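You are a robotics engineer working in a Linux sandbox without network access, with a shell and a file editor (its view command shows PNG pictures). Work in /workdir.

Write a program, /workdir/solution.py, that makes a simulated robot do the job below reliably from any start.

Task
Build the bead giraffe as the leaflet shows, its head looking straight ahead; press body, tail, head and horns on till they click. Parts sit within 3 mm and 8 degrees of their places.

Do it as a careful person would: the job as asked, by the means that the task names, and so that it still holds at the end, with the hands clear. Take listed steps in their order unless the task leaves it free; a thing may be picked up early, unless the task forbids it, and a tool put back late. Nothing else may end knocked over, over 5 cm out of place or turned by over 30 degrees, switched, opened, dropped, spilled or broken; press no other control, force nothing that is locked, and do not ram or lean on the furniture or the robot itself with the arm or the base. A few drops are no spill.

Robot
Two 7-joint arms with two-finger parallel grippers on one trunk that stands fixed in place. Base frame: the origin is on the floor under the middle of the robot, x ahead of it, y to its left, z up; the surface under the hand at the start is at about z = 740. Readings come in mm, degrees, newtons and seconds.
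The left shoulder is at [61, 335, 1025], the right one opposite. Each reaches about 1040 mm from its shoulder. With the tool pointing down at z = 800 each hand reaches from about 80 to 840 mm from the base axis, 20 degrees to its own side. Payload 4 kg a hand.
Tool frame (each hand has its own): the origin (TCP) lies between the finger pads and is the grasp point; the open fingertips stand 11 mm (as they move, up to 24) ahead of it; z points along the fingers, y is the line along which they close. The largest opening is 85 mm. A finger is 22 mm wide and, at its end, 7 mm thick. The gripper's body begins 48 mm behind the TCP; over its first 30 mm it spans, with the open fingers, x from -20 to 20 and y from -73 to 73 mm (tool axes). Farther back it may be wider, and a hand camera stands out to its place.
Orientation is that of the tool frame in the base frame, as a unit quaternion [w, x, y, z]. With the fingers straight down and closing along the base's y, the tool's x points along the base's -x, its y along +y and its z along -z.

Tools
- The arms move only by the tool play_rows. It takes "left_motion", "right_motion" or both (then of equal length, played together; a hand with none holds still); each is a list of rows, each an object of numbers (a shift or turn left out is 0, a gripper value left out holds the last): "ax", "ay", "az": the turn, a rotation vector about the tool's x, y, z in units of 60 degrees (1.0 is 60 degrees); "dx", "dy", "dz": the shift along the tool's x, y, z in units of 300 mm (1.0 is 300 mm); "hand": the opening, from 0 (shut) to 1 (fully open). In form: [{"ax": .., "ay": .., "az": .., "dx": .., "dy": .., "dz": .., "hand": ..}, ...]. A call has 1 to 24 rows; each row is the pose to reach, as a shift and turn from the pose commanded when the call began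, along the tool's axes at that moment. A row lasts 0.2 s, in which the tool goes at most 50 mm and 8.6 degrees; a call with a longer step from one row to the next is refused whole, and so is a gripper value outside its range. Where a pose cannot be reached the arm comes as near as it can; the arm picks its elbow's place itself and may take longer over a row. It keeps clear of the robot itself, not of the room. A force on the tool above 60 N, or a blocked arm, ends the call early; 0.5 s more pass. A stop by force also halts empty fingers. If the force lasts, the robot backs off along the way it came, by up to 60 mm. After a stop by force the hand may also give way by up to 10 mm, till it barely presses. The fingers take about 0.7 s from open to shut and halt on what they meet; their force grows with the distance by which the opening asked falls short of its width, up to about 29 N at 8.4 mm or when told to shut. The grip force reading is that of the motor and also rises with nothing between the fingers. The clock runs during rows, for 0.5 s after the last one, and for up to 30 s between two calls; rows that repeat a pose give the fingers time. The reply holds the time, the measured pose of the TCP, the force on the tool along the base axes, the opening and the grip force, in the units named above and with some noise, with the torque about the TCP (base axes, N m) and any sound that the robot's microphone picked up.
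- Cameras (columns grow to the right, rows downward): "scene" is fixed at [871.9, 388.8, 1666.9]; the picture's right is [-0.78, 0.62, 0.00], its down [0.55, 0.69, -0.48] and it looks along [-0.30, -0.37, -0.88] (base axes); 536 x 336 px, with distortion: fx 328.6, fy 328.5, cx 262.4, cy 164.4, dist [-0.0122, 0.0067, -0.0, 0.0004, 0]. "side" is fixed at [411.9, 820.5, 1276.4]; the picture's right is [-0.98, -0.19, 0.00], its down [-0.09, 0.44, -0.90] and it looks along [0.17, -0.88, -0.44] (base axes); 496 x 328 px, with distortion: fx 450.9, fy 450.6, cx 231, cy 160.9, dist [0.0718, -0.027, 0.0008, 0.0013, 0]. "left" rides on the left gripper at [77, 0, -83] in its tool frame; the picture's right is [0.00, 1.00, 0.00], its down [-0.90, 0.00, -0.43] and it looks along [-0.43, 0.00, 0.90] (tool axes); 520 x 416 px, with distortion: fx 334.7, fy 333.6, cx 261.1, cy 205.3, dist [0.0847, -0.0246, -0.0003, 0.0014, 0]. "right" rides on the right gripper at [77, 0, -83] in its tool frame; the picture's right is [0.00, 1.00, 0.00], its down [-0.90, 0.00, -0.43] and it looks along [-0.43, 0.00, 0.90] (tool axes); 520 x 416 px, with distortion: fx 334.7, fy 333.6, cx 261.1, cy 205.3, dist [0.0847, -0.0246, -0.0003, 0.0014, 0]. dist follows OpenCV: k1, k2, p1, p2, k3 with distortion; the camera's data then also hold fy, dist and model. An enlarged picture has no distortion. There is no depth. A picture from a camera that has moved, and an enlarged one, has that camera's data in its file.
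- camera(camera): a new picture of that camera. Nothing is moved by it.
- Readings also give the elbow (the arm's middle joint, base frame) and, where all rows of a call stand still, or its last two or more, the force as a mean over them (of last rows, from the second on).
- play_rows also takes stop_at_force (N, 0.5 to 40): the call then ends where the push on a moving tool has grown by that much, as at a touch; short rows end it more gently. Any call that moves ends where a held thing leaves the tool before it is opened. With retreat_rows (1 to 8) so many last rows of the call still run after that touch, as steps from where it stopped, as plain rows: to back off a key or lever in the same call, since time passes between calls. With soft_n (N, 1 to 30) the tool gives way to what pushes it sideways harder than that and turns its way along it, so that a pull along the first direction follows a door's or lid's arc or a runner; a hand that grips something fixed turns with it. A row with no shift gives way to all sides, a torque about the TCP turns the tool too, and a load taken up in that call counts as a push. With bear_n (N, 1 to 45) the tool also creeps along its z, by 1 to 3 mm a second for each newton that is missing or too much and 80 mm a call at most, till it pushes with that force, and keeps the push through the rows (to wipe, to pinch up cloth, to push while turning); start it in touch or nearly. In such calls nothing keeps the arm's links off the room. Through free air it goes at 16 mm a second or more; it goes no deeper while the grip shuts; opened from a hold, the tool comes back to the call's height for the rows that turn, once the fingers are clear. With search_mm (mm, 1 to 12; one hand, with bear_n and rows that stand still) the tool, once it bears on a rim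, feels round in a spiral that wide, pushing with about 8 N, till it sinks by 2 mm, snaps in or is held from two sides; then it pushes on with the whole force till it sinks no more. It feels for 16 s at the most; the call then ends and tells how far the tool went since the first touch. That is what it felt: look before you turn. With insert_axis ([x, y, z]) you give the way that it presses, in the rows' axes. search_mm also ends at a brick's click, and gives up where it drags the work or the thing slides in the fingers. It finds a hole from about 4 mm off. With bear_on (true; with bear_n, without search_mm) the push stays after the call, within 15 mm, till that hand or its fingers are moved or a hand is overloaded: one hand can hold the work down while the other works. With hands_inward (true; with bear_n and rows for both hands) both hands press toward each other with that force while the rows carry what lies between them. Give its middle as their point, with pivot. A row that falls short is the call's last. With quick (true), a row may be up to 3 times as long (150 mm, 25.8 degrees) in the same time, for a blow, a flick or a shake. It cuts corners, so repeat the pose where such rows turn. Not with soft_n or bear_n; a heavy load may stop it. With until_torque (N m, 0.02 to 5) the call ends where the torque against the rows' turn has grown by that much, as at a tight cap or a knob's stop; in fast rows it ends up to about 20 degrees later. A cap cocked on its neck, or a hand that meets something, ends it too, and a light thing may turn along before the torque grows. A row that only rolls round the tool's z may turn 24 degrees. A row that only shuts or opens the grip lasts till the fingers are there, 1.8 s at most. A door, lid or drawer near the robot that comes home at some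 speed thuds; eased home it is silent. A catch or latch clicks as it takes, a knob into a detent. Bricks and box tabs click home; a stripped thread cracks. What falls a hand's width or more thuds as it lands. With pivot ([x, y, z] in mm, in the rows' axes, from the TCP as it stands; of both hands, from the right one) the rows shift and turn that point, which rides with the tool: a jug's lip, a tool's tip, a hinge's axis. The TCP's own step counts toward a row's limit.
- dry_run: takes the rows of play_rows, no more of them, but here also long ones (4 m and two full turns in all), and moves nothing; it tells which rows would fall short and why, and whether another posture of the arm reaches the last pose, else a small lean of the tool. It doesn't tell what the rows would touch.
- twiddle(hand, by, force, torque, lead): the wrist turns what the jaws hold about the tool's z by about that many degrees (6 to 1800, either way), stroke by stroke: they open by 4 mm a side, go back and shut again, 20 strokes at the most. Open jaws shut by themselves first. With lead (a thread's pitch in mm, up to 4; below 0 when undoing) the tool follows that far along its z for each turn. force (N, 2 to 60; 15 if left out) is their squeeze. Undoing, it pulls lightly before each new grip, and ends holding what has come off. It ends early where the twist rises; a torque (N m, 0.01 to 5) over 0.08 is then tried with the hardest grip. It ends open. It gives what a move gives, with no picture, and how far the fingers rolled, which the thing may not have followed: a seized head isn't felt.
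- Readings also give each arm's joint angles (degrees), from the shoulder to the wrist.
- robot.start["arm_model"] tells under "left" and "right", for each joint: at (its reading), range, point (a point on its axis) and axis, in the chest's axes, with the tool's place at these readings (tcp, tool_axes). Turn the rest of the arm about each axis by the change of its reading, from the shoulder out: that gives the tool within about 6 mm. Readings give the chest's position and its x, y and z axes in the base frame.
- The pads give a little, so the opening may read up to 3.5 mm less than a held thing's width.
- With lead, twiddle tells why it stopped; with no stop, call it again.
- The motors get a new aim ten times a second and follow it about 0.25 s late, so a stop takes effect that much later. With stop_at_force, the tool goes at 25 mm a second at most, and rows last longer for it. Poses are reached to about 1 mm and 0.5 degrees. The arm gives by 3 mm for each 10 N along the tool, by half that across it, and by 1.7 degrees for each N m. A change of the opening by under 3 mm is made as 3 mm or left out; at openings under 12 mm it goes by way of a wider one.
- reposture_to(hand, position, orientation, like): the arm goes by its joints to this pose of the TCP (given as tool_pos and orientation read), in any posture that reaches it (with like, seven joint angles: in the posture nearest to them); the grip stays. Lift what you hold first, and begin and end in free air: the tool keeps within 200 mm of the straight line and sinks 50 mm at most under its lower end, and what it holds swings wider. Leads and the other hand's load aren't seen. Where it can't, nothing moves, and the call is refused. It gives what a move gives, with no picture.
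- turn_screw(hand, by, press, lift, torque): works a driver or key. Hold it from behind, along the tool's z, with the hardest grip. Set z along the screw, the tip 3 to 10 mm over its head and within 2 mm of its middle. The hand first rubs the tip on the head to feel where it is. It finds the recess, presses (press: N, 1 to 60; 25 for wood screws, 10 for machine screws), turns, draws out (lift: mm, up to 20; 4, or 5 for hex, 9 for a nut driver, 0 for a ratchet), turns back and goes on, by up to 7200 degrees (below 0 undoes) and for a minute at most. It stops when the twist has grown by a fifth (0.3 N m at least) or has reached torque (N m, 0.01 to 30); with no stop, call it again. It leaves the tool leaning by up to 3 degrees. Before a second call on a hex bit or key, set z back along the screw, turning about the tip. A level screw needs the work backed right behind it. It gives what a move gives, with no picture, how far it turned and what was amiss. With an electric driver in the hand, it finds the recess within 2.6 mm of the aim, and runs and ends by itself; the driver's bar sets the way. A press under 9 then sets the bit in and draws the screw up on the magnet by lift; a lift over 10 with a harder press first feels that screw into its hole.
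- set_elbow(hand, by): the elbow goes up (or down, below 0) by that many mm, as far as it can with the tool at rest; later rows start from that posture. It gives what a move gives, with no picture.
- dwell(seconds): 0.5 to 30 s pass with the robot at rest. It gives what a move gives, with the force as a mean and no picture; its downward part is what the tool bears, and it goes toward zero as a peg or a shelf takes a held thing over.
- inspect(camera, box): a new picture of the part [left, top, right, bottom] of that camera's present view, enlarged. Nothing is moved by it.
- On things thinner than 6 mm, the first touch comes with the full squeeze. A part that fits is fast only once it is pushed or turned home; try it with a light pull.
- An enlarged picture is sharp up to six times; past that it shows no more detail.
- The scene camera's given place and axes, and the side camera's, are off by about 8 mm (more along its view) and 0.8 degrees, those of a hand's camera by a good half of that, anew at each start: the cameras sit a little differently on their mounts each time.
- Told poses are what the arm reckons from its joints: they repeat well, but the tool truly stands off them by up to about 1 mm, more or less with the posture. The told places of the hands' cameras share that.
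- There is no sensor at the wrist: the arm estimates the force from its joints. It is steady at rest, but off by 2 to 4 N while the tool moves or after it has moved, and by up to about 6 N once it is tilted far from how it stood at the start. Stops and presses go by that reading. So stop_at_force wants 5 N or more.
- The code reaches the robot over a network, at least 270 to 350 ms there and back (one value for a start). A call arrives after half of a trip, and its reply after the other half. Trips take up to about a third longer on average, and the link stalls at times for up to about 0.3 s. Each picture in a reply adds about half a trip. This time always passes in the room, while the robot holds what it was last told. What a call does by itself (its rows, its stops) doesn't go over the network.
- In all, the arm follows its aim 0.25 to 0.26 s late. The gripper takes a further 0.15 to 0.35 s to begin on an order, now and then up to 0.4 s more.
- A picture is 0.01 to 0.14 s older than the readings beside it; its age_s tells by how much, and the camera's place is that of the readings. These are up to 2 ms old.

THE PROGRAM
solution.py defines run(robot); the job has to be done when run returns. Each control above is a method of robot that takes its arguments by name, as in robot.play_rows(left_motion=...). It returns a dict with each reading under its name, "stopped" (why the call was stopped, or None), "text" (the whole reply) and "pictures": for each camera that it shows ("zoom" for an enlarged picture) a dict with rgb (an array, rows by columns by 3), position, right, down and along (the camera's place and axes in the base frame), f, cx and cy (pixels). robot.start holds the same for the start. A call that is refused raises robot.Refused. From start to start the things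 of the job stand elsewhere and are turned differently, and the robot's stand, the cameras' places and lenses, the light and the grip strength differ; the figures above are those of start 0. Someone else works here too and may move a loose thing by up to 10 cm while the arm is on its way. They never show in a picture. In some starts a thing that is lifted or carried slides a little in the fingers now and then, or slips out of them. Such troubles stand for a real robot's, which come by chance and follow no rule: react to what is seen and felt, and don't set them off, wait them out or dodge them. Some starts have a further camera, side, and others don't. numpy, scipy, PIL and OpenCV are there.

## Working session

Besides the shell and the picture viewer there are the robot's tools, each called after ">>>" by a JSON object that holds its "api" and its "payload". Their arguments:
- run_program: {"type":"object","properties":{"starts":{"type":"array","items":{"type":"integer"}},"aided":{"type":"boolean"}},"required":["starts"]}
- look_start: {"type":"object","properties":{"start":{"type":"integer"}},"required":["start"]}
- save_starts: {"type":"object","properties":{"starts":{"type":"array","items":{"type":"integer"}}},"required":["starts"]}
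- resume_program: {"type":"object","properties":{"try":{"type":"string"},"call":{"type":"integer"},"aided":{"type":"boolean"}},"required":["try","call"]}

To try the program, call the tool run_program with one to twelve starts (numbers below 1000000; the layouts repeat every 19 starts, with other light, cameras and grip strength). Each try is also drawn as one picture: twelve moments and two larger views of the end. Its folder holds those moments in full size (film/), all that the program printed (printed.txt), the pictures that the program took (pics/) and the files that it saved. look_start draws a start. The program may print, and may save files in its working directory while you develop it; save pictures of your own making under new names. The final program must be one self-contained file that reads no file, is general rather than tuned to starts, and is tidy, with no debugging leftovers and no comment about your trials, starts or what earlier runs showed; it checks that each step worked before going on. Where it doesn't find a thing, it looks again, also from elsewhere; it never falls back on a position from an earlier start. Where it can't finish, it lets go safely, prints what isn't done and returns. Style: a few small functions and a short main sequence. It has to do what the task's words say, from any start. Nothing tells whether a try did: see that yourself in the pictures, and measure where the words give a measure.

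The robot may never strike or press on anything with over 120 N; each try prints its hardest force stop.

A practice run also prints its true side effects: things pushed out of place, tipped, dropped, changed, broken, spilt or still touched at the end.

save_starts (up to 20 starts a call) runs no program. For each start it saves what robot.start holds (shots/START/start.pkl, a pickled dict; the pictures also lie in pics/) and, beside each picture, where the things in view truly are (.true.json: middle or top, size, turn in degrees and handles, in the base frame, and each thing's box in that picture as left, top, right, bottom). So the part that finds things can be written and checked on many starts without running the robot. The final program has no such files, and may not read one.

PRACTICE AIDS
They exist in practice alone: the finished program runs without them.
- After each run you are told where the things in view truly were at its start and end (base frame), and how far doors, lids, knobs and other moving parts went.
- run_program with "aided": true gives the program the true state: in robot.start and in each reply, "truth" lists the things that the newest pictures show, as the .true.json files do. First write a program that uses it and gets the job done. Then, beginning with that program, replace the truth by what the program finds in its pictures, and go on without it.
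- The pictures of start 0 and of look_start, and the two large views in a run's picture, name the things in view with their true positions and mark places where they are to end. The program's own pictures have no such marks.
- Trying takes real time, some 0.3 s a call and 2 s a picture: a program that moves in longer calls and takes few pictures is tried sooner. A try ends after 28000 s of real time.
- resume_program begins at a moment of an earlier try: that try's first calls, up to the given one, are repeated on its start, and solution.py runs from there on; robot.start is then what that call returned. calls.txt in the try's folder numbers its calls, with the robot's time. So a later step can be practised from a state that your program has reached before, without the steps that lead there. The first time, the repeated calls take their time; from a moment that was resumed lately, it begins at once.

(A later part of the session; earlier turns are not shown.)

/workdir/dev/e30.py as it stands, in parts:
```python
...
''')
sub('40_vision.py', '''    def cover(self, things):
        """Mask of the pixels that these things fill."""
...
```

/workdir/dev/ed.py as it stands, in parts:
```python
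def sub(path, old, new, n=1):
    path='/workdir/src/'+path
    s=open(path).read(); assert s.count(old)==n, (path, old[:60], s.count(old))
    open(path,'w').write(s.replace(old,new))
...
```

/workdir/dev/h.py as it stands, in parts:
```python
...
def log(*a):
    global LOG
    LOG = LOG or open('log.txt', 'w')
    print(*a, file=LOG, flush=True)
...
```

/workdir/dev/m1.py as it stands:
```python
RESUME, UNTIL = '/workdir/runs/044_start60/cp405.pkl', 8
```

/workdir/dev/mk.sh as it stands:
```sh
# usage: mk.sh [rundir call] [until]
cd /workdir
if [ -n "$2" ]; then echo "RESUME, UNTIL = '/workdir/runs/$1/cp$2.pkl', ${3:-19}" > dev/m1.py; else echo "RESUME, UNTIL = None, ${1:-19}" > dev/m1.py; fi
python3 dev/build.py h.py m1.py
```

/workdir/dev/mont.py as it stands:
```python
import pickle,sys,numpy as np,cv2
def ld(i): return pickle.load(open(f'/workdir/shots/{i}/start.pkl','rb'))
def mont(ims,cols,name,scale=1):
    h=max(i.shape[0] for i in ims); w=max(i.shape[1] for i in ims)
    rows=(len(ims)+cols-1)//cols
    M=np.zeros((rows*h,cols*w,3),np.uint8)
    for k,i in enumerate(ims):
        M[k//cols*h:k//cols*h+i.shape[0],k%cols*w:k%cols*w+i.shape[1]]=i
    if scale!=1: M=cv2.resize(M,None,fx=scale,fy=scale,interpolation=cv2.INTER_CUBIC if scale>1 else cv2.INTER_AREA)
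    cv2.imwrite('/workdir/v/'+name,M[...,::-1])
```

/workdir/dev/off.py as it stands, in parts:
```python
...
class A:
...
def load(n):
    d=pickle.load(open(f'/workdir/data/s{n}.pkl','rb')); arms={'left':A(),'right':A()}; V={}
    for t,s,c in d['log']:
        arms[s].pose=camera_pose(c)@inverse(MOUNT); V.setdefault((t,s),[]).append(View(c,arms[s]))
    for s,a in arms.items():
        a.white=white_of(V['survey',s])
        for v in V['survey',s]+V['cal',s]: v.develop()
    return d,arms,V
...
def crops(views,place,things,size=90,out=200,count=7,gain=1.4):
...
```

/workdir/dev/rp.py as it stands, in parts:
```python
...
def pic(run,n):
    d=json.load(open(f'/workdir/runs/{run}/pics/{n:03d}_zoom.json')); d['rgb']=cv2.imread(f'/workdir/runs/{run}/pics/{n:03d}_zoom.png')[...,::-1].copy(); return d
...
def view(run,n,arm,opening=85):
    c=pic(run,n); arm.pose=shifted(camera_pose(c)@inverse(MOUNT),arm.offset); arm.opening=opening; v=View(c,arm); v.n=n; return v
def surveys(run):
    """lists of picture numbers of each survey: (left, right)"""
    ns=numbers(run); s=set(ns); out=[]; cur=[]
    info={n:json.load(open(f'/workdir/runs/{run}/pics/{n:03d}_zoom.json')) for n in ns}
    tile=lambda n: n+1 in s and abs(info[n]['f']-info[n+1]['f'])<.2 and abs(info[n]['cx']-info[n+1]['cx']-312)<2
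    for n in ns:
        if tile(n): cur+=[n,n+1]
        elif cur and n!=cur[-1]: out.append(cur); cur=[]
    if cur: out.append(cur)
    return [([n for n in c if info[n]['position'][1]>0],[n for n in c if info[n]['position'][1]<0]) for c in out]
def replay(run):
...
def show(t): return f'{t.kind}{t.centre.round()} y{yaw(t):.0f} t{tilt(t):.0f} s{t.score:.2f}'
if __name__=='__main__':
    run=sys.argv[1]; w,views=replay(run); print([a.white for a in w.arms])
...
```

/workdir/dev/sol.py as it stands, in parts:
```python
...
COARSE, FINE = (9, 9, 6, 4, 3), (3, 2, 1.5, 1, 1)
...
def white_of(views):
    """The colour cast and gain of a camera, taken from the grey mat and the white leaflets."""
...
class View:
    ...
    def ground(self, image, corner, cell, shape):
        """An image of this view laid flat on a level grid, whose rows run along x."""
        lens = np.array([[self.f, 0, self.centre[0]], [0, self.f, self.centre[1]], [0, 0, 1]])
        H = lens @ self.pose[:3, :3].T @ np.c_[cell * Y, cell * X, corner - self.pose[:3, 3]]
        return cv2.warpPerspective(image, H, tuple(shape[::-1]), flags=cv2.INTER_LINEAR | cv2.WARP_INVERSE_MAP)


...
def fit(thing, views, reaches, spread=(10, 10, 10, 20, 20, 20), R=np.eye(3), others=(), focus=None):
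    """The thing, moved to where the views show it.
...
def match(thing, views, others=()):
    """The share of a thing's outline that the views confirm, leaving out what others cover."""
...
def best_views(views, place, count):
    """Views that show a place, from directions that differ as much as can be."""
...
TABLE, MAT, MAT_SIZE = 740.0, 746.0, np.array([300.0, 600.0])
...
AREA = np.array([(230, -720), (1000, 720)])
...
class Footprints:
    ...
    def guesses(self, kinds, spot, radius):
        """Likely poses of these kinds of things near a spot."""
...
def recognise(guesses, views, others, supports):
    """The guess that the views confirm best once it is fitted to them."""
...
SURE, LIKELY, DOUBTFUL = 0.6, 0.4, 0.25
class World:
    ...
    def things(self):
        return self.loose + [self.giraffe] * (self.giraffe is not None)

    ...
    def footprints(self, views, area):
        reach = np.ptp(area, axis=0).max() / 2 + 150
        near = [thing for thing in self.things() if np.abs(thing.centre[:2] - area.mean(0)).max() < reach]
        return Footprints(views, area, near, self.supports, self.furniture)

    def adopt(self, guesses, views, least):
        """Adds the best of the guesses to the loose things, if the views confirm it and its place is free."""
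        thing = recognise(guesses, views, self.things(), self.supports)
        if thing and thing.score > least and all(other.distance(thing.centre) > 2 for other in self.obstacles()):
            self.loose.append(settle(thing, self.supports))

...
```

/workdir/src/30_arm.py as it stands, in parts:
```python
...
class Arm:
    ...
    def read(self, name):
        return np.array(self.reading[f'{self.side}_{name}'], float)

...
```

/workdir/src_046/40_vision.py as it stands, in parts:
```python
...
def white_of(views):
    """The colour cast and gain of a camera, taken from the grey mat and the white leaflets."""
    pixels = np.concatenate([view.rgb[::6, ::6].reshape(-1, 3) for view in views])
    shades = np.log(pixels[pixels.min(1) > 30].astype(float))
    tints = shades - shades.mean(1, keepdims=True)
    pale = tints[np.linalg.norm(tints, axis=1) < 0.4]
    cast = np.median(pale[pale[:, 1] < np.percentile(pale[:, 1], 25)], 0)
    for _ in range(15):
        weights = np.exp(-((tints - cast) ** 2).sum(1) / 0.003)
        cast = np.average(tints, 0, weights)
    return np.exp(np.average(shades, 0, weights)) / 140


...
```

```bash
cd /workdir/runs/046_start61/pics; for f in $(ls *_zoom.json | sort -n | head -66); do python3 -c "
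import json;d=json.load(open('$f'));print('$f'[:-10],round(d['position'][1]),d['f'],d['cx'],end=' | ')"; done; sed -n 60,75p /workdir/dev/off.py
```

```text
011 446 548.8 414.1 | 013 446 548.5 110.6 | 016 446 548.8 414.1 | 017 446 548.5 110.6 | 021 425 548.8 414.1 | 022 425 548.5 110.6 | 026 116 548.8 414.1 | 027 116 548.5 110.6 | 030 116 548.8 414.1 | 031 116 548.5 110.6 | 035 117 548.8 414.1 | 036 117 548.5 110.6 | 042 193 548.8 414.1 | 043 193 548.5 110.6 | 046 192 548.8 414.1 | 047 192 548.5 110.6 | 051 200 548.8 414.1 | 052 200 548.5 110.6 | 056 506 548.8 414.1 | 057 506 548.5 110.6 | 060 533 548.8 414.1 | 061 533 548.5 110.6 | 065 533 548.8 414.1 | 066 533 548.5 110.6 | 075 -446 548.8 414.1 | 076 -446 548.5 110.6 | 079 -446 548.8 414.1 | 080 -446 548.5 110.6 | 084 -425 548.8 414.1 | 085 -425 548.5 110.6 | 089 -117 548.8 414.1 | 090 -117 548.5 110.6 | 093 -116 548.8 414.1 | 094 -116 548.5 110.6 | 098 -118 548.8 414.1 | 099 -118 548.5 110.6 | 104 -193 548.8 414.1 | 105 -193 548.5 110.6 | 109 -193 548.8 414.1 | 110 -193 548.5 110.6 | 113 -200 548.8 414.1 | 114 -200 548.5 110.6 | 118 -506 548.8 414.1 | 119 -506 548.5 110.6 | 122 -533 548.8 414.1 | 123 -533 548.5 110.6 | 127 -533 548.8 414.1 | 128 -533 548.5 110.6 | 137 181 714.8 255.5 | 140 151 715.9 258.6 | 144 117 717.6 257.8 | 147 45 718.5 262.3 | 150 111 899.3 260.3 | 155 15 677.9 88.2 | 159 200 875.6 410.2 | 167 -13 714.8 259.3 | 170 46 715.0 257.3 | 174 80 713.3 259.4 | 177 151 715.9 258.8 | 180 55 714.5 258.9 | 184 52 677.7 86.0 | 187 69 698.5 380.2 | 197 -237 724.2 263.5 | 200 -167 686.4 440.3 | 204 -239 726.6 267.8 | 208 -265 690.2 91.3 |         im=cv2.warpAffine(np.clip(v.rgb*gain/v.arm.white,0,255).astype(np.uint8),M,(out,out),flags=cv2.INTER_CUBIC)
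        for t in things:
            if t.distance(place)>size: continue
            E=edges_of(t,v,1.5)
            for u,o,s,w in zip(v.project(E.place)[0]@M[:,:2].T+M[:,2],E.offset,E.strength,E.weight):
                if w>0 and 0<u[0]<out-1 and 0<u[1]<out-1: cv2.circle(im,(int(round(u[0])),int(round(u[1]))),0,(0,0,255) if s>.3 and abs(o)<.8 else (255,0,255),-1)
        ims.append(im)
    return ims+[np.zeros((out,out,3),np.uint8)]*(count-len(ims))
```

```bash
cd /workdir/dev; python3 - <<'EOF'
s=open('rp.py').read()
i=s.index("    tile=lambda"); j=s.index("    if cur: out.append(cur)\n    return")
s=s[:i]+'''    for n,m in zip(ns,ns[1:]):
        if info[n]['position']==info[m]['position'] and abs(info[n]['f']-info[m]['f'])<2 and info[n]['cx']-info[m]['cx']>250: cur+=[n,m]
        elif cur and n!=cur[-1]: out.append(cur); cur=[]
'''+s[j:]
open('rp.py','w').write(s)
EOF
python3 rp.py 046_start61 > /tmp/a.txt 2>&1 & python3 rp.py 046_start67 > /tmp/b.txt 2>&1; wait; cat /tmp/a.txt /tmp/b.txt | sed "s/[(']//g" | cut -c1-170
```

```text
Traceback most recent call last):
  File "/workdir/dev/rp.py", line 40, in <module>
    run=sys.argv[1]; w,views=replayrun); print[a.white for a in w.arms])
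                             ~~~~~~^^^^^
  File "/workdir/dev/rp.py", line 22, in replay
    own=[viewrun,n,arm) for n in ns]; arm.white=white_ofown); views+=[v.develop) for v in own]
                                                 ~~~~~~~~^^^^^
  File "/workdir/dev/sol.py", line 638, in white_of
    pixels = np.concatenate[view.rgb[::6, ::6].reshape-1, 3) for view in views])
ValueError: need at least one array to concatenate
Traceback most recent call last):
  File "/workdir/dev/rp.py", line 40, in <module>
    run=sys.argv[1]; w,views=replayrun); print[a.white for a in w.arms])
                             ~~~~~~^^^^^
  File "/workdir/dev/rp.py", line 22, in replay
    own=[viewrun,n,arm) for n in ns]; arm.white=white_ofown); views+=[v.develop) for v in own]
                                                 ~~~~~~~~^^^^^
  File "/workdir/dev/sol.py", line 638, in white_of
    pixels = np.concatenate[view.rgb[::6, ::6].reshape-1, 3) for view in views])
ValueError: need at least one array to concatenate
```

```bash
cd /workdir/dev; sed -i "s/info\[n\]\['position'\]==info\[m\]\['position'\]/np.allclose(info[n]['position'],info[m]['position'],atol=1.5)/" rp.py
python3 rp.py 046_start61 > /tmp/a.txt 2>&1 & python3 rp.py 046_start67 > /tmp/b.txt 2>&1; wait; cat /tmp/a.txt /tmp/b.txt | sed "s/[(']//g" | cut -c1-170
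```

```text
cal [137, 140, 144, 147, 150, 155, 159] 0.8
cal [167, 170, 174, 177, 180, 184, 187] 0.42
[array[1.07, 1.07, 1.08]), array[0.63, 0.6 , 0.56])]
  rec [body, 30)] body[765. 112. 772.] y-178 t90 s0.57
  rec [block, 6)] block[699.  31. 761.] y34 t11 s0.11
  rec [head, 36)] head[708.  36. 760.] y-146 t3 s0.60
  rec [leg, 7), yellow, 7)] yellow[616.  40. 754.] y4 t2 s0.85
  rec [hoof, 7), orange, 7), horn, 6), tail, 6)] orange[560. 235. 754.] y-0 t3 s0.90
  rec [leg, 7), yellow, 7)] yellow[363. -43. 748.] y-2 t1 s0.88
  rec [hoof, 7), orange, 7), horn, 6), tail, 6)] orange[502. -11. 751.] y3 t22 s0.87
  rec [hoof, 7), orange, 7), horn, 6), tail, 6)] orange[734. 258. 754.] y-1 t2 s0.80
  rec [hoof, 7), orange, 7), horn, 6), tail, 6)] hoof[ 585. -182.  753.] y103 t92 s0.34
  rec [leg, 7), yellow, 7)] yellow[672. 160. 754.] y2 t3 s0.85
  rec [hoof, 7), orange, 7), horn, 6), tail, 6)] hoof[597. 341. 754.] y6 t2 s0.77
  rec [leg, 7), yellow, 7)] leg[799. 310. 768.] y1 t0 s0.80
  rec [leg, 7), yellow, 7)] leg[633. 225. 768.] y2 t3 s0.81
  rec [leg, 7), yellow, 7)] leg[783. 268. 768.] y-19 t0 s0.80
  rec [hoof, 7), orange, 7), horn, 6), tail, 6)] hoof[577.  35. 754.] y-6 t3 s0.73
  rec [hoof, 7), orange, 7), horn, 6), tail, 6)] hoof[477. 270. 748.] y-2 t0 s0.76
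  rec [leg, 7), yellow, 7)] leg[783.  85. 769.] y-5 t2 s0.74
  rec [leg, 12), hoof, 7), orange, 6), yellow, 6), tail, 6), horn, 4)] leg[ 647. -139.  755.] y14 t110 s0.12
  rec [hoof, 7), orange, 7), horn, 6), tail, 6)] hoof[583. 133. 755.] y2 t1 s0.73
  rec [leg, 11), hoof, 7), orange, 7), yellow, 7), horn, 6), tail, 6)] hoof[ 612. -139.  747.] y-102 t101 s0.05
  rec [hoof, 7), orange, 7), horn, 6), tail, 6)] horn[ 615. -231.  747.] y157 t90 s0.54
  rec [hoof, 7), orange, 7), horn, 6), tail, 3)] horn[ 692. -133.  753.] y-21 t89 s0.26
  rec [horn, 6), hoof, 4), tail, 4), orange, 3)] horn[749. 136. 755.] y17 t72 s0.20
Counter{block: 1, horn: 1, tail: 1})
[array[ 587., -183.,  740.]), array[ 662., -144.,  740.]), array[ 602., -150.,  740.]), array[ 692., -129.,  740.]), array[737., 135., 746.])]
cal [135, 138, 142, 145, 148, 152, 155] 0.77
cal [162, 166, 169, 172, 176, 179, 183] 0.5
[array[1.24, 1.17, 1.13]), array[0.89, 0.73, 0.61])]
  rec [body, 30)] body[737. 136. 771.] y78 t90 s0.70
  rec [block, 6)] block[867. 161. 748.] y57 t93 s0.00
  rec [head, 12)] head[870. 166. 769.] y-38 t101 s0.19
  rec [hoof, 7), orange, 7), horn, 6), tail, 6)] orange[867. 160. 752.] y-2 t30 s0.75
  rec [hoof, 7), orange, 7), horn, 6), tail, 6)] orange[488.  19. 747.] y-8 t9 s0.66
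  rec [leg, 7), yellow, 7)] leg[860. 218. 766.] y2 t6 s0.69
  rec [leg, 7), yellow, 7)] leg[770. 268. 768.] y-1 t3 s0.72
  rec [hoof, 7), orange, 7), horn, 6), tail, 6)] hoof[509. 293. 748.] y11 t3 s0.71
  rec [leg, 7), yellow, 7)] leg[686. 214. 767.] y-13 t2 s0.69
  rec [leg, 7), yellow, 7)] leg[749.  12. 768.] y-16 t1 s0.71
  rec [hoof, 7), orange, 7), horn, 6), tail, 6)] hoof[592. 292. 753.] y15 t5 s0.74
  rec [hoof, 7), orange, 7), horn, 6), tail, 6)] hoof[611. 203. 753.] y-8 t5 s0.74
  rec [hoof, 7), orange, 7), horn, 6), tail, 6)] hoof[491. 122. 747.] y-3 t2 s0.68
Counter{yellow: 3, horn: 2, block: 1, head: 1, orange: 1, tail: 1})
[]
```

```bash
cd /workdir/dev; cat > o26.py <<'EOF'
from rp import *
def white2(views, dbg=False):
    corner, cell, shape = np.array([400., -350, TABLE]), 5, (90, 140)
    pixels = np.concatenate([view.ground(view.rgb, corner, cell, shape).reshape(-1, 3) for view in views])
    shades = np.log(pixels[pixels.min(1) > 30].astype(float))
    tints = shades - shades.mean(1, keepdims=True)
    pale = tints[np.linalg.norm(tints, axis=1) < 0.4]
    cast = np.median(pale[pale[:, 1] < np.percentile(pale[:, 1], 25)], 0)
    for _ in range(15):
        weights = np.exp(-((tints - cast) ** 2).sum(1) / 0.003)
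        cast = np.average(tints, 0, weights)
    return np.exp(np.average(shades, 0, weights)) / 140, weights.mean()
class V0(View):
    def develop(s): return s
def sets(arg):
    if arg.isdigit():
        d=pickle.load(open(f'/workdir/data/s{arg}.pkl','rb'))
        return [[V0(c,A()) for t,s,c in d['log'] if t=='survey' and s==side] for side in ('left','right')]
    return [[V0(pic(arg,n),A()) for n in ns] for ns in surveys(arg)[0]]
if __name__=='__main__':
  for arg in sys.argv[1:]:
    try: S=sets(arg)
    except Exception as e: print(arg,'-',repr(e)[:40]); continue
    out=[]
    for vs in S:
        if not vs: continue
        a=white_of(vs); b,sh=white2(vs); r=np.log(a/b); out.append(f'new {b} share {sh:.2f} gain {np.exp(r.mean()):.2f} dt {np.linalg.norm(r-r.mean()):.2f}'+(' <<<<' if np.linalg.norm(r-r.mean())>.06 else ''))
    print(arg,*out,sep=' | ')
EOF
R=$(cd ../runs; ls -d 025* 028* 029* 039* 041* 042* 043* 044* 046*); python3 o26.py $(seq 0 18) $(echo $R | cut -d' ' -f1-18) > /tmp/a.txt 2>&1 & python3 o26.py $(echo $R | cut -d' ' -f19-) > /tmp/b.txt 2>&1; wait; cat /tmp/a.txt /tmp/b.txt
```

```text
0 | new [0.71 0.7  0.72] share 0.50 gain 1.00 dt 0.00 | new [0.95 0.94 0.97] share 0.57 gain 1.01 dt 0.00
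1 | new [0.9  0.92 0.96] share 0.49 gain 1.00 dt 0.00 | new [1.03 1.03 1.05] share 0.61 gain 1.02 dt 0.00
2 | new [0.8  0.75 0.68] share 0.41 gain 1.00 dt 0.00 | new [0.89 0.89 0.84] share 0.48 gain 1.00 dt 0.00
3 | new [0.92 0.85 0.79] share 0.45 gain 1.00 dt 0.00 | new [0.93 0.91 0.88] share 0.52 gain 1.01 dt 0.00
4 | new [0.82 0.82 0.81] share 0.56 gain 1.00 dt 0.00 | new [0.91 0.91 0.88] share 0.30 gain 1.01 dt 0.00
5 | new [0.86 0.83 0.81] share 0.45 gain 1.01 dt 0.00 | new [0.95 0.9  0.86] share 0.65 gain 1.02 dt 0.00
6 | new [0.88 0.87 0.83] share 0.39 gain 1.00 dt 0.00 | new [0.94 0.86 0.79] share 0.42 gain 1.00 dt 0.00
7 | new [1.01 0.96 0.88] share 0.48 gain 1.00 dt 0.00 | new [1.11 1.08 1.  ] share 0.43 gain 1.00 dt 0.00
8 | new [0.84 0.83 0.83] share 0.36 gain 1.01 dt 0.00 | new [0.91 0.92 0.92] share 0.51 gain 1.01 dt 0.00
9 | new [0.96 0.95 0.9 ] share 0.59 gain 1.00 dt 0.00 | new [0.9  0.88 0.85] share 0.37 gain 1.01 dt 0.00
10 | new [0.87 0.85 0.84] share 0.45 gain 1.00 dt 0.00 | new [1.02 0.99 0.97] share 0.34 gain 1.00 dt 0.00
11 | new [0.83 0.85 0.86] share 0.50 gain 1.01 dt 0.00 | new [0.8  0.83 0.85] share 0.48 gain 1.00 dt 0.00
12 | new [0.86 0.87 0.87] share 0.49 gain 1.00 dt 0.00 | new [0.96 0.94 0.93] share 0.53 gain 1.01 dt 0.00
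13 | new [0.81 0.74 0.68] share 0.55 gain 1.00 dt 0.00 | new [0.77 0.76 0.75] share 0.36 gain 1.01 dt 0.00
14 | new [1.06 0.97 0.9 ] share 0.45 gain 1.00 dt 0.00 | new [1.03 0.99 0.95] share 0.61 gain 1.02 dt 0.00
15 | new [0.78 0.74 0.74] share 0.46 gain 1.01 dt 0.00 | new [0.81 0.9  0.99] share 0.45 gain 1.00 dt 0.00
16 | new [0.68 0.7  0.72] share 0.56 gain 1.01 dt 0.00 | new [0.84 0.84 0.85] share 0.50 gain 1.01 dt 0.00
17 | new [0.97 0.97 0.97] share 0.43 gain 1.00 dt 0.00 | new [1.07 1.06 1.04] share 0.47 gain 1.01 dt 0.00
18 | new [0.91 0.86 0.84] share 0.42 gain 1.00 dt 0.00 | new [0.99 0.99 0.98] share 0.47 gain 1.01 dt 0.00
025_start20 | new [0.95 0.89 0.84] share 0.47 gain 1.01 dt 0.00 | new [1.07 1.02 0.96] share 0.61 gain 1.02 dt 0.00
025_start22 | new [0.94 0.94 0.92] share 0.44 gain 1.00 dt 0.00 | new [0.99 1.01 1.04] share 0.50 gain 1.00 dt 0.00
025_start23 | new [0.92 0.9  0.89] share 0.56 gain 1.00 dt 0.00 | new [0.96 0.92 0.91] share 0.31 gain 1.01 dt 0.00
025_start25 | new [1.13 1.1  1.06] share 0.38 gain 1.00 dt 0.00 | new [1.15 1.12 1.09] share 0.40 gain 1.00 dt 0.00
025_start26 | new [0.83 0.79 0.79] share 0.46 gain 1.00 dt 0.00 | new [0.9  0.87 0.85] share 0.43 gain 1.00 dt 0.00
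025_start30 | new [1.01 1.02 1.04] share 0.49 gain 1.00 dt 0.00 | new [1.2  1.19 1.22] share 0.47 gain 1.01 dt 0.00
028_start19 | new [0.82 0.82 0.81] share 0.52 gain 1.01 dt 0.00 | new [0.82 0.82 0.84] share 0.61 gain 1.01 dt 0.00
028_start21 | new [0.86 0.87 0.87] share 0.41 gain 1.00 dt 0.00 | new [0.88 0.85 0.82] share 0.50 gain 1.00 dt 0.00
028_start24 | new [0.89 0.84 0.78] share 0.43 gain 1.00 dt 0.00 | new [0.9  0.88 0.83] share 0.63 gain 1.01 dt 0.00
028_start27 | new [0.86 0.88 0.85] share 0.36 gain 1.00 dt 0.00 | new [0.91 0.89 0.82] share 0.52 gain 1.02 dt 0.00
028_start28 | new [0.8  0.79 0.76] share 0.60 gain 1.00 dt 0.00 | new [0.76 0.76 0.76] share 0.37 gain 1.02 dt 0.00
028_start29 | new [0.96 0.95 0.89] share 0.45 gain 1.00 dt 0.00 | new [1.02 1.05 1.02] share 0.33 gain 1.00 dt 0.00
029_start31 | new [1.05 0.97 0.92] share 0.46 gain 1.01 dt 0.00 | new [1.15 1.14 1.14] share 0.48 gain 1.01 dt 0.00
029_start32 | new [0.84 0.83 0.84] share 0.56 gain 1.00 dt 0.01 | new [1.   1.   1.03] share 0.33 gain 1.02 dt 0.00
029_start33 | new [0.81 0.78 0.7 ] share 0.43 gain 1.00 dt 0.00 | new [0.92 0.88 0.87] share 0.59 gain 1.03 dt 0.00
029_start34 | new [0.78 0.72 0.67] share 0.43 gain 1.00 dt 0.00 | new [0.92 0.97 0.93] share 0.42 gain 1.01 dt 0.00
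029_start35 | new [1.   0.96 0.91] share 0.57 gain 1.00 dt 0.00 | new [1.1  1.04 0.97] share 0.49 gain 1.02 dt 0.00
029_start36 | new [0.84 0.78 0.74] share 0.40 gain 1.00 dt 0.00 | new [1.   0.93 0.9 ] share 0.47 gain 1.01 dt 0.00
039_start37 | new [0.9  0.94 0.94] share 0.39 gain 1.00 dt 0.00 | new [0.91 0.92 0.93] share 0.48 gain 1.01 dt 0.00
039_start38 | new [1.   0.94 0.9 ] share 0.47 gain 1.01 dt 0.00 | new [0.9  0.87 0.86] share 0.55 gain 1.02 dt 0.00
039_start39 | new [0.94 0.91 0.84] share 0.46 gain 1.00 dt 0.00 | new [0.91 0.93 0.89] share 0.63 gain 1.03 dt 0.00
039_start40 | new [0.82 0.83 0.79] share 0.40 gain 1.00 dt 0.00 | new [0.85 0.87 0.86] share 0.46 gain 1.01 dt 0.00
039_start41 | new [0.85 0.82 0.8 ] share 0.43 gain 1.00 dt 0.00 | new [0.93 0.93 0.94] share 0.53 gain 1.01 dt 0.00
039_start42 | new [0.91 0.85 0.82] share 0.57 gain 0.98 dt 0.00 | new [1.04 0.91 0.85] share 0.29 gain 1.01 dt 0.00
041_start43 | new [0.95 0.96 0.9 ] share 0.42 gain 1.00 dt 0.00 | new [1.01 0.99 0.94] share 0.64 gain 1.02 dt 0.00
041_start44 | new [0.91 0.87 0.85] share 0.36 gain 1.00 dt 0.00 | new [1.03 0.98 0.94] share 0.39 gain 1.00 dt 0.00
041_start45 | new [1.09 1.02 0.96] share 0.46 gain 1.00 dt 0.00 | new [1.16 1.07 1.01] share 0.42 gain 1.01 dt 0.00
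041_start46 | new [0.91 0.87 0.81] share 0.34 gain 1.00 dt 0.00 | new [0.84 0.81 0.76] share 0.50 gain 1.01 dt 0.00
041_start47 | new [0.75 0.71 0.69] share 0.59 gain 1.00 dt 0.00 | new [0.86 0.84 0.82] share 0.36 gain 1.02 dt 0.00
041_start48 | new [0.9  0.88 0.84] share 0.44 gain 1.00 dt 0.00 | new [0.95 0.95 0.93] share 0.31 gain 1.00 dt 0.00
042_start49 | new [1.02 1.01 0.96] share 0.48 gain 1.00 dt 0.00 | new [1.16 1.16 1.12] share 0.44 gain 1.01 dt 0.00
042_start50 | new [1.05 1.   1.01] share 0.46 gain 1.01 dt 0.00 | new [0.98 0.98 1.  ] share 0.50 gain 1.02 dt 0.00
042_start51 | new [0.9  0.83 0.77] share 0.57 gain 0.99 dt 0.01 | new [0.9  0.93 0.92] share 0.33 gain 1.02 dt 0.00
042_start52 | new [0.93 0.86 0.75] share 0.42 gain 1.01 dt 0.00 | new [0.85 0.85 0.79] share 0.59 gain 1.03 dt 0.00
042_start53 | new [0.98 0.98 0.95] share 0.44 gain 1.00 dt 0.00 | new [1.1  1.11 1.08] share 0.43 gain 1.01 dt 0.00
042_start54 | new [0.83 0.81 0.79] share 0.59 gain 1.00 dt 0.00 | new [0.87 0.85 0.85] share 0.47 gain 1.01 dt 0.00
043_start55 | new [1.01 0.95 0.88] share 0.41 gain 1.00 dt 0.00 | new [1.08 1.02 0.91] share 0.46 gain 1.01 dt 0.00
043_start65 | new [0.95 0.92 0.89] share 0.34 gain 1.00 dt 0.00 | new [0.91 0.89 0.85] share 0.50 gain 1.03 dt 0.00
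043_start66 | new [0.77 0.75 0.72] share 0.61 gain 0.99 dt 0.00 | new [0.94 0.93 0.9 ] share 0.36 gain 1.01 dt 0.00
043_start69 | new [0.93 0.92 0.92] share 0.47 gain 1.00 dt 0.00 | new [0.83 0.84 0.86] share 0.52 gain 1.01 dt 0.00
043_start72 | new [1.02 0.99 0.97] share 0.44 gain 1.00 dt 0.00 | new [1.13 1.07 1.02] share 0.43 gain 1.01 dt 0.00
043_start73 | new [0.88 0.87 0.82] share 0.57 gain 1.00 dt 0.00 | new [0.83 0.85 0.83] share 0.46 gain 1.02 dt 0.00
044_start56 | new [0.84 0.85 0.84] share 0.39 gain 1.00 dt 0.00 | new [0.94 0.94 0.92] share 0.46 gain 1.01 dt 0.00
044_start57 | new [0.75 0.79 0.82] share 0.47 gain 1.00 dt 0.00 | new [0.82 0.87 0.89] share 0.54 gain 1.01 dt 0.00
044_start58 | new [0.83 0.83 0.82] share 0.47 gain 1.01 dt 0.00 | new [0.83 0.83 0.82] share 0.64 gain 1.04 dt 0.00
044_start59 | new [0.85 0.87 0.87] share 0.40 gain 0.99 dt 0.00 | new [0.86 0.89 0.93] share 0.47 gain 1.01 dt 0.00
044_start60 | new [0.91 0.86 0.83] share 0.41 gain 1.00 dt 0.00 | new [0.86 0.87 0.86] share 0.49 gain 1.01 dt 0.00
044_start91 | new [0.83 0.83 0.82] share 0.44 gain 1.00 dt 0.00 | new [0.97 0.97 0.97] share 0.43 gain 1.01 dt 0.00
046_start61 | new [1.07 1.07 1.08] share 0.54 gain 1.00 dt 0.00 | new [0.85 0.96 1.06] share 0.29 gain 0.63 dt 0.24 <<<<
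046_start62 | new [0.87 0.86 0.84] share 0.42 gain 1.00 dt 0.00 | new [0.93 0.84 0.8 ] share 0.63 gain 1.03 dt 0.00
046_start63 | new [1.01 1.   0.97] share 0.36 gain 1.00 dt 0.00 | new [1.   1.   0.98] share 0.41 gain 1.01 dt 0.00
046_start64 | new [1.03 1.01 0.95] share 0.46 gain 0.99 dt 0.00 | new [1.04 0.99 0.91] share 0.42 gain 1.01 dt 0.00
046_start67 | new [1.24 1.17 1.14] share 0.45 gain 1.00 dt 0.00 | new [1.23 1.18 1.16] share 0.31 gain 0.62 dt 0.23 <<<<
046_start68 | new [1.04 1.08 1.13] share 0.48 gain 1.00 dt 0.00 | new [0.95 1.01 1.07] share 0.45 gain 1.01 dt 0.00
```

```bash
cd /workdir/dev; python3 - <<'EOF'
from ed import *
sub('40_vision.py','''    """The colour cast and gain of a camera, taken from the grey mat and the white leaflets."""
    pixels = np.concatenate([view.rgb[::6, ::6].reshape(-1, 3) for view in views])
''','''    """The colour cast and gain of a camera, taken from the grey mat: what is least green on the table's middle."""
    pixels = np.concatenate([view.ground(view.rgb, (450, -300, TABLE), 5, (80, 120)).reshape(-1, 3) for view in views])
''')
EOF
cd ..; python3 dev/build.py; cd dev; rm ../data/r_046*; R=$(cd ../runs; ls -d 025* 028* 029* 039* 041* 042* 043* 044* 046*); python3 o26.py $(seq 0 18) $(echo $R | cut -d' ' -f1-18) > /tmp/a.txt 2>&1 & python3 o26.py $(echo $R | cut -d' ' -f19-) > /tmp/b.txt 2>&1; wait; cat /tmp/a.txt /tmp/b.txt | grep -o "gain [0-9.]* dt [0-9.]*" | sort | uniq -c
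python3 rp.py 046_start61 > /tmp/a.txt 2>&1 & python3 rp.py 046_start67 > /tmp/b.txt 2>&1; wait; cat /tmp/a.txt /tmp/b.txt | sed "s/[(']//g; s/rec \[.*)\] //" | cut -c1-170
```

```text
1812 lines
     36 gain 0.99 dt 0.00
    104 gain 1.00 dt 0.00
      6 gain 1.01 dt 0.00
cal [137, 140, 144, 147, 150, 155, 159] 0.81
cal [167, 170, 174, 177, 180, 184, 187] 0.78
[array[1.08, 1.07, 1.09]), array[0.85, 0.96, 1.06])]
  body[765. 111. 773.] y-178 t90 s0.58
  block[ 620. -150.  754.] y-0 t2 s0.84
  head[708.  36. 760.] y-146 t1 s0.67
  yellow[616.  40. 754.] y4 t1 s0.86
  yellow[363. -43. 748.] y-4 t1 s0.90
  orange[560. 235. 754.] y1 t3 s0.89
  orange[502. -11. 751.] y-2 t22 s0.86
  orange[734. 258. 754.] y1 t3 s0.81
  tail[ 584. -184.  756.] y170 t78 s0.67
  yellow[672. 160. 754.] y2 t3 s0.85
  hoof[597. 341. 754.] y-0 t2 s0.77
  leg[799. 310. 768.] y11 t0 s0.80
  leg[633. 225. 768.] y1 t3 s0.82
  leg[783. 268. 768.] y1 t0 s0.80
  hoof[577.  36. 754.] y1 t2 s0.76
  hoof[477. 270. 748.] y-1 t0 s0.76
  leg[782.  85. 769.] y12 t2 s0.76
  horn[ 615. -231.  747.] y-18 t90 s0.74
  horn[ 692. -133.  753.] y-17 t90 s0.66
  hoof[583. 133. 755.] y-1 t1 s0.73
  horn[749. 136. 755.] y-1 t71 s0.19
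Counter)
[array[737., 135., 746.]), array[ 587., -174.,  746.])]
cal [135, 138, 142, 145, 148, 152, 155] 0.77
cal [162, 166, 169, 172, 176, 179, 183] 0.8
[array[1.25, 1.18, 1.15]), array[1.23, 1.18, 1.16])]
  body[737. 136. 771.] y78 t90 s0.70
  block[ 670. -199.  754.] y-180 t3 s0.77
  head[823. -74. 759.] y-151 t4 s0.38
  leg[823. -59. 756.] y117 t89 s0.42
  orange[866. 160. 752.] y5 t30 s0.76
  hoof[800. -74. 753.] y178 t94 s0.24
  orange[488.  19. 747.] y-13 t9 s0.68
  orange[504. -47. 748.] y-2 t3 s0.85
  yellow[687. -86. 753.] y4 t4 s0.85
  yellow[ 656. -137.  755.] y4 t7 s0.74
  yellow[ 492. -170.  747.] y3 t1 s0.81
  tail[ 566. -294.  749.] y29 t80 s0.68
  leg[860. 218. 766.] y2 t6 s0.70
  leg[770. 268. 768.] y1 t3 s0.72
  leg[749.  12. 768.] y3 t1 s0.75
  leg[686. 214. 767.] y-15 t2 s0.69
  hoof[509. 293. 748.] y11 t2 s0.72
  hoof[592. 292. 753.] y5 t5 s0.74
  hoof[611. 203. 753.] y-7 t5 s0.74
  hoof[491. 123. 748.] y-0 t1 s0.69
  horn[ 665. -234.  753.] y-52 t87 s0.56
  horn[ 653. -291.  746.] y-88 t88 s0.68
Counter{head: 1})
[array[842., -72., 746.]), array[815., -90., 746.])]
```

```bash
cd /workdir/dev; cat > o27.py <<'EOF'
from rp import *
w,views=replay('046_start67')
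import sol
fp=w.footprints(views,AREA)
for kind in ('body','block'): w.adopt(w.footprints(views,AREA).guesses([kind],AREA.mean(0),np.inf),views,LIKELY)
g=w.footprints(views,AREA).guesses(['head'],AREA.mean(0),np.inf); print(len(g))
t=recognise(g,views,w.things(),w.supports); print(show(t))
print(sorted([(round(match(x,best_views(views,x.centre,7)),2),show(x)) for x in [fit(fit(x,best_views(views,x.centre,4),(12,*COARSE,2)),best_views(views,x.centre,7),FINE) for x in g]])[-8:])
mont(crops(views,t.centre,[t],size=110,out=260,count=8,gain=1.1),4,'a.png')
EOF
python3 o27.py
```

```text
36
head[823. -74. 759.] y-151 t4 s0.38
[(np.float64(0.33), 'head[822. -73. 760.] y-150 t174 s0.00'), (np.float64(0.33), 'head[822. -73. 760.] y-150 t174 s0.00'), (np.float64(0.33), 'head[822. -73. 760.] y-150 t174 s0.00'), (np.float64(0.35), 'head[810. -94. 819.] y-68 t74 s0.00'), (np.float64(0.43), 'head[823. -74. 759.] y-151 t4 s0.00'), (np.float64(0.43), 'head[823. -74. 759.] y-151 t4 s0.00'), (np.float64(0.43), 'head[823. -74. 759.] y-151 t4 s0.00'), (np.float64(0.45), 'head[818. -82. 783.] y172 t109 s0.00')]
```

View /workdir/v/a.png

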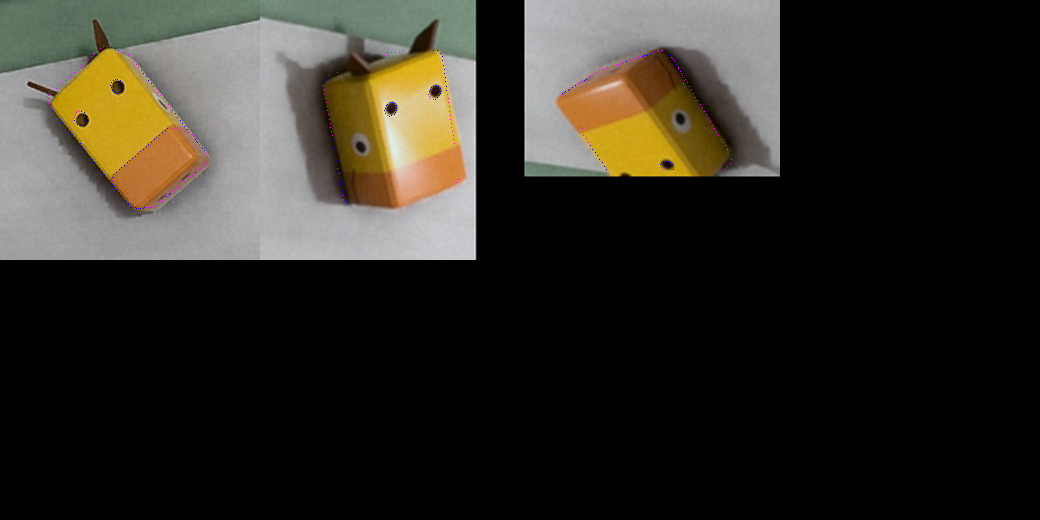

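```bash
cd /workdir
cat >> dev/h.py <<'EOF'
_engage_feel = Arm.feel
_check_head = check_head
_white_of = white_of
def white_of(views):
    w = _white_of(views); log('WHITE', w.round(2).tolist()); return w
_line_up = line_up
def line_up(world, arm, step, home):
    log('LINEUP', step.kind); return _line_up(world, arm, step, home)
EOF
sed -i '/^_engage_feel/d; /^_check_head/d' dev/h.py; cat dev/sm.sh; bash dev/mk.sh
```

```text
# usage: sm.sh runprefix
for d in /workdir/runs/$1_*; do echo "== $(basename $d) $(grep END $d/log.txt) snaps $(grep -c 'heard.*snap' $d/log.txt) other: $(grep -o 'heard:[^|;]*' $d/log.txt | grep -v snap | sort | uniq -c | tr -s ' \n' ' ')"
grep -E "TROUBLE|^HEAD|REFUSED|Error" $d/log.txt | sed 's/^[0-9]* REFUSED/REFUSED/' | cut -c1-150 | uniq -c | tr -s ' '
grep ^depth $d/log.txt | awk '$NF<8 || $2=="horn" || $2=="tail" {printf "%s%s%s%s ", $2,$3,$4,$NF}'; echo
grep "fit seen" $d/log.txt | awk '{split($3,a,"["); if ($NF<0.45) printf "%s %s; ", a[1], $NF}'; echo
done
1975 lines
```

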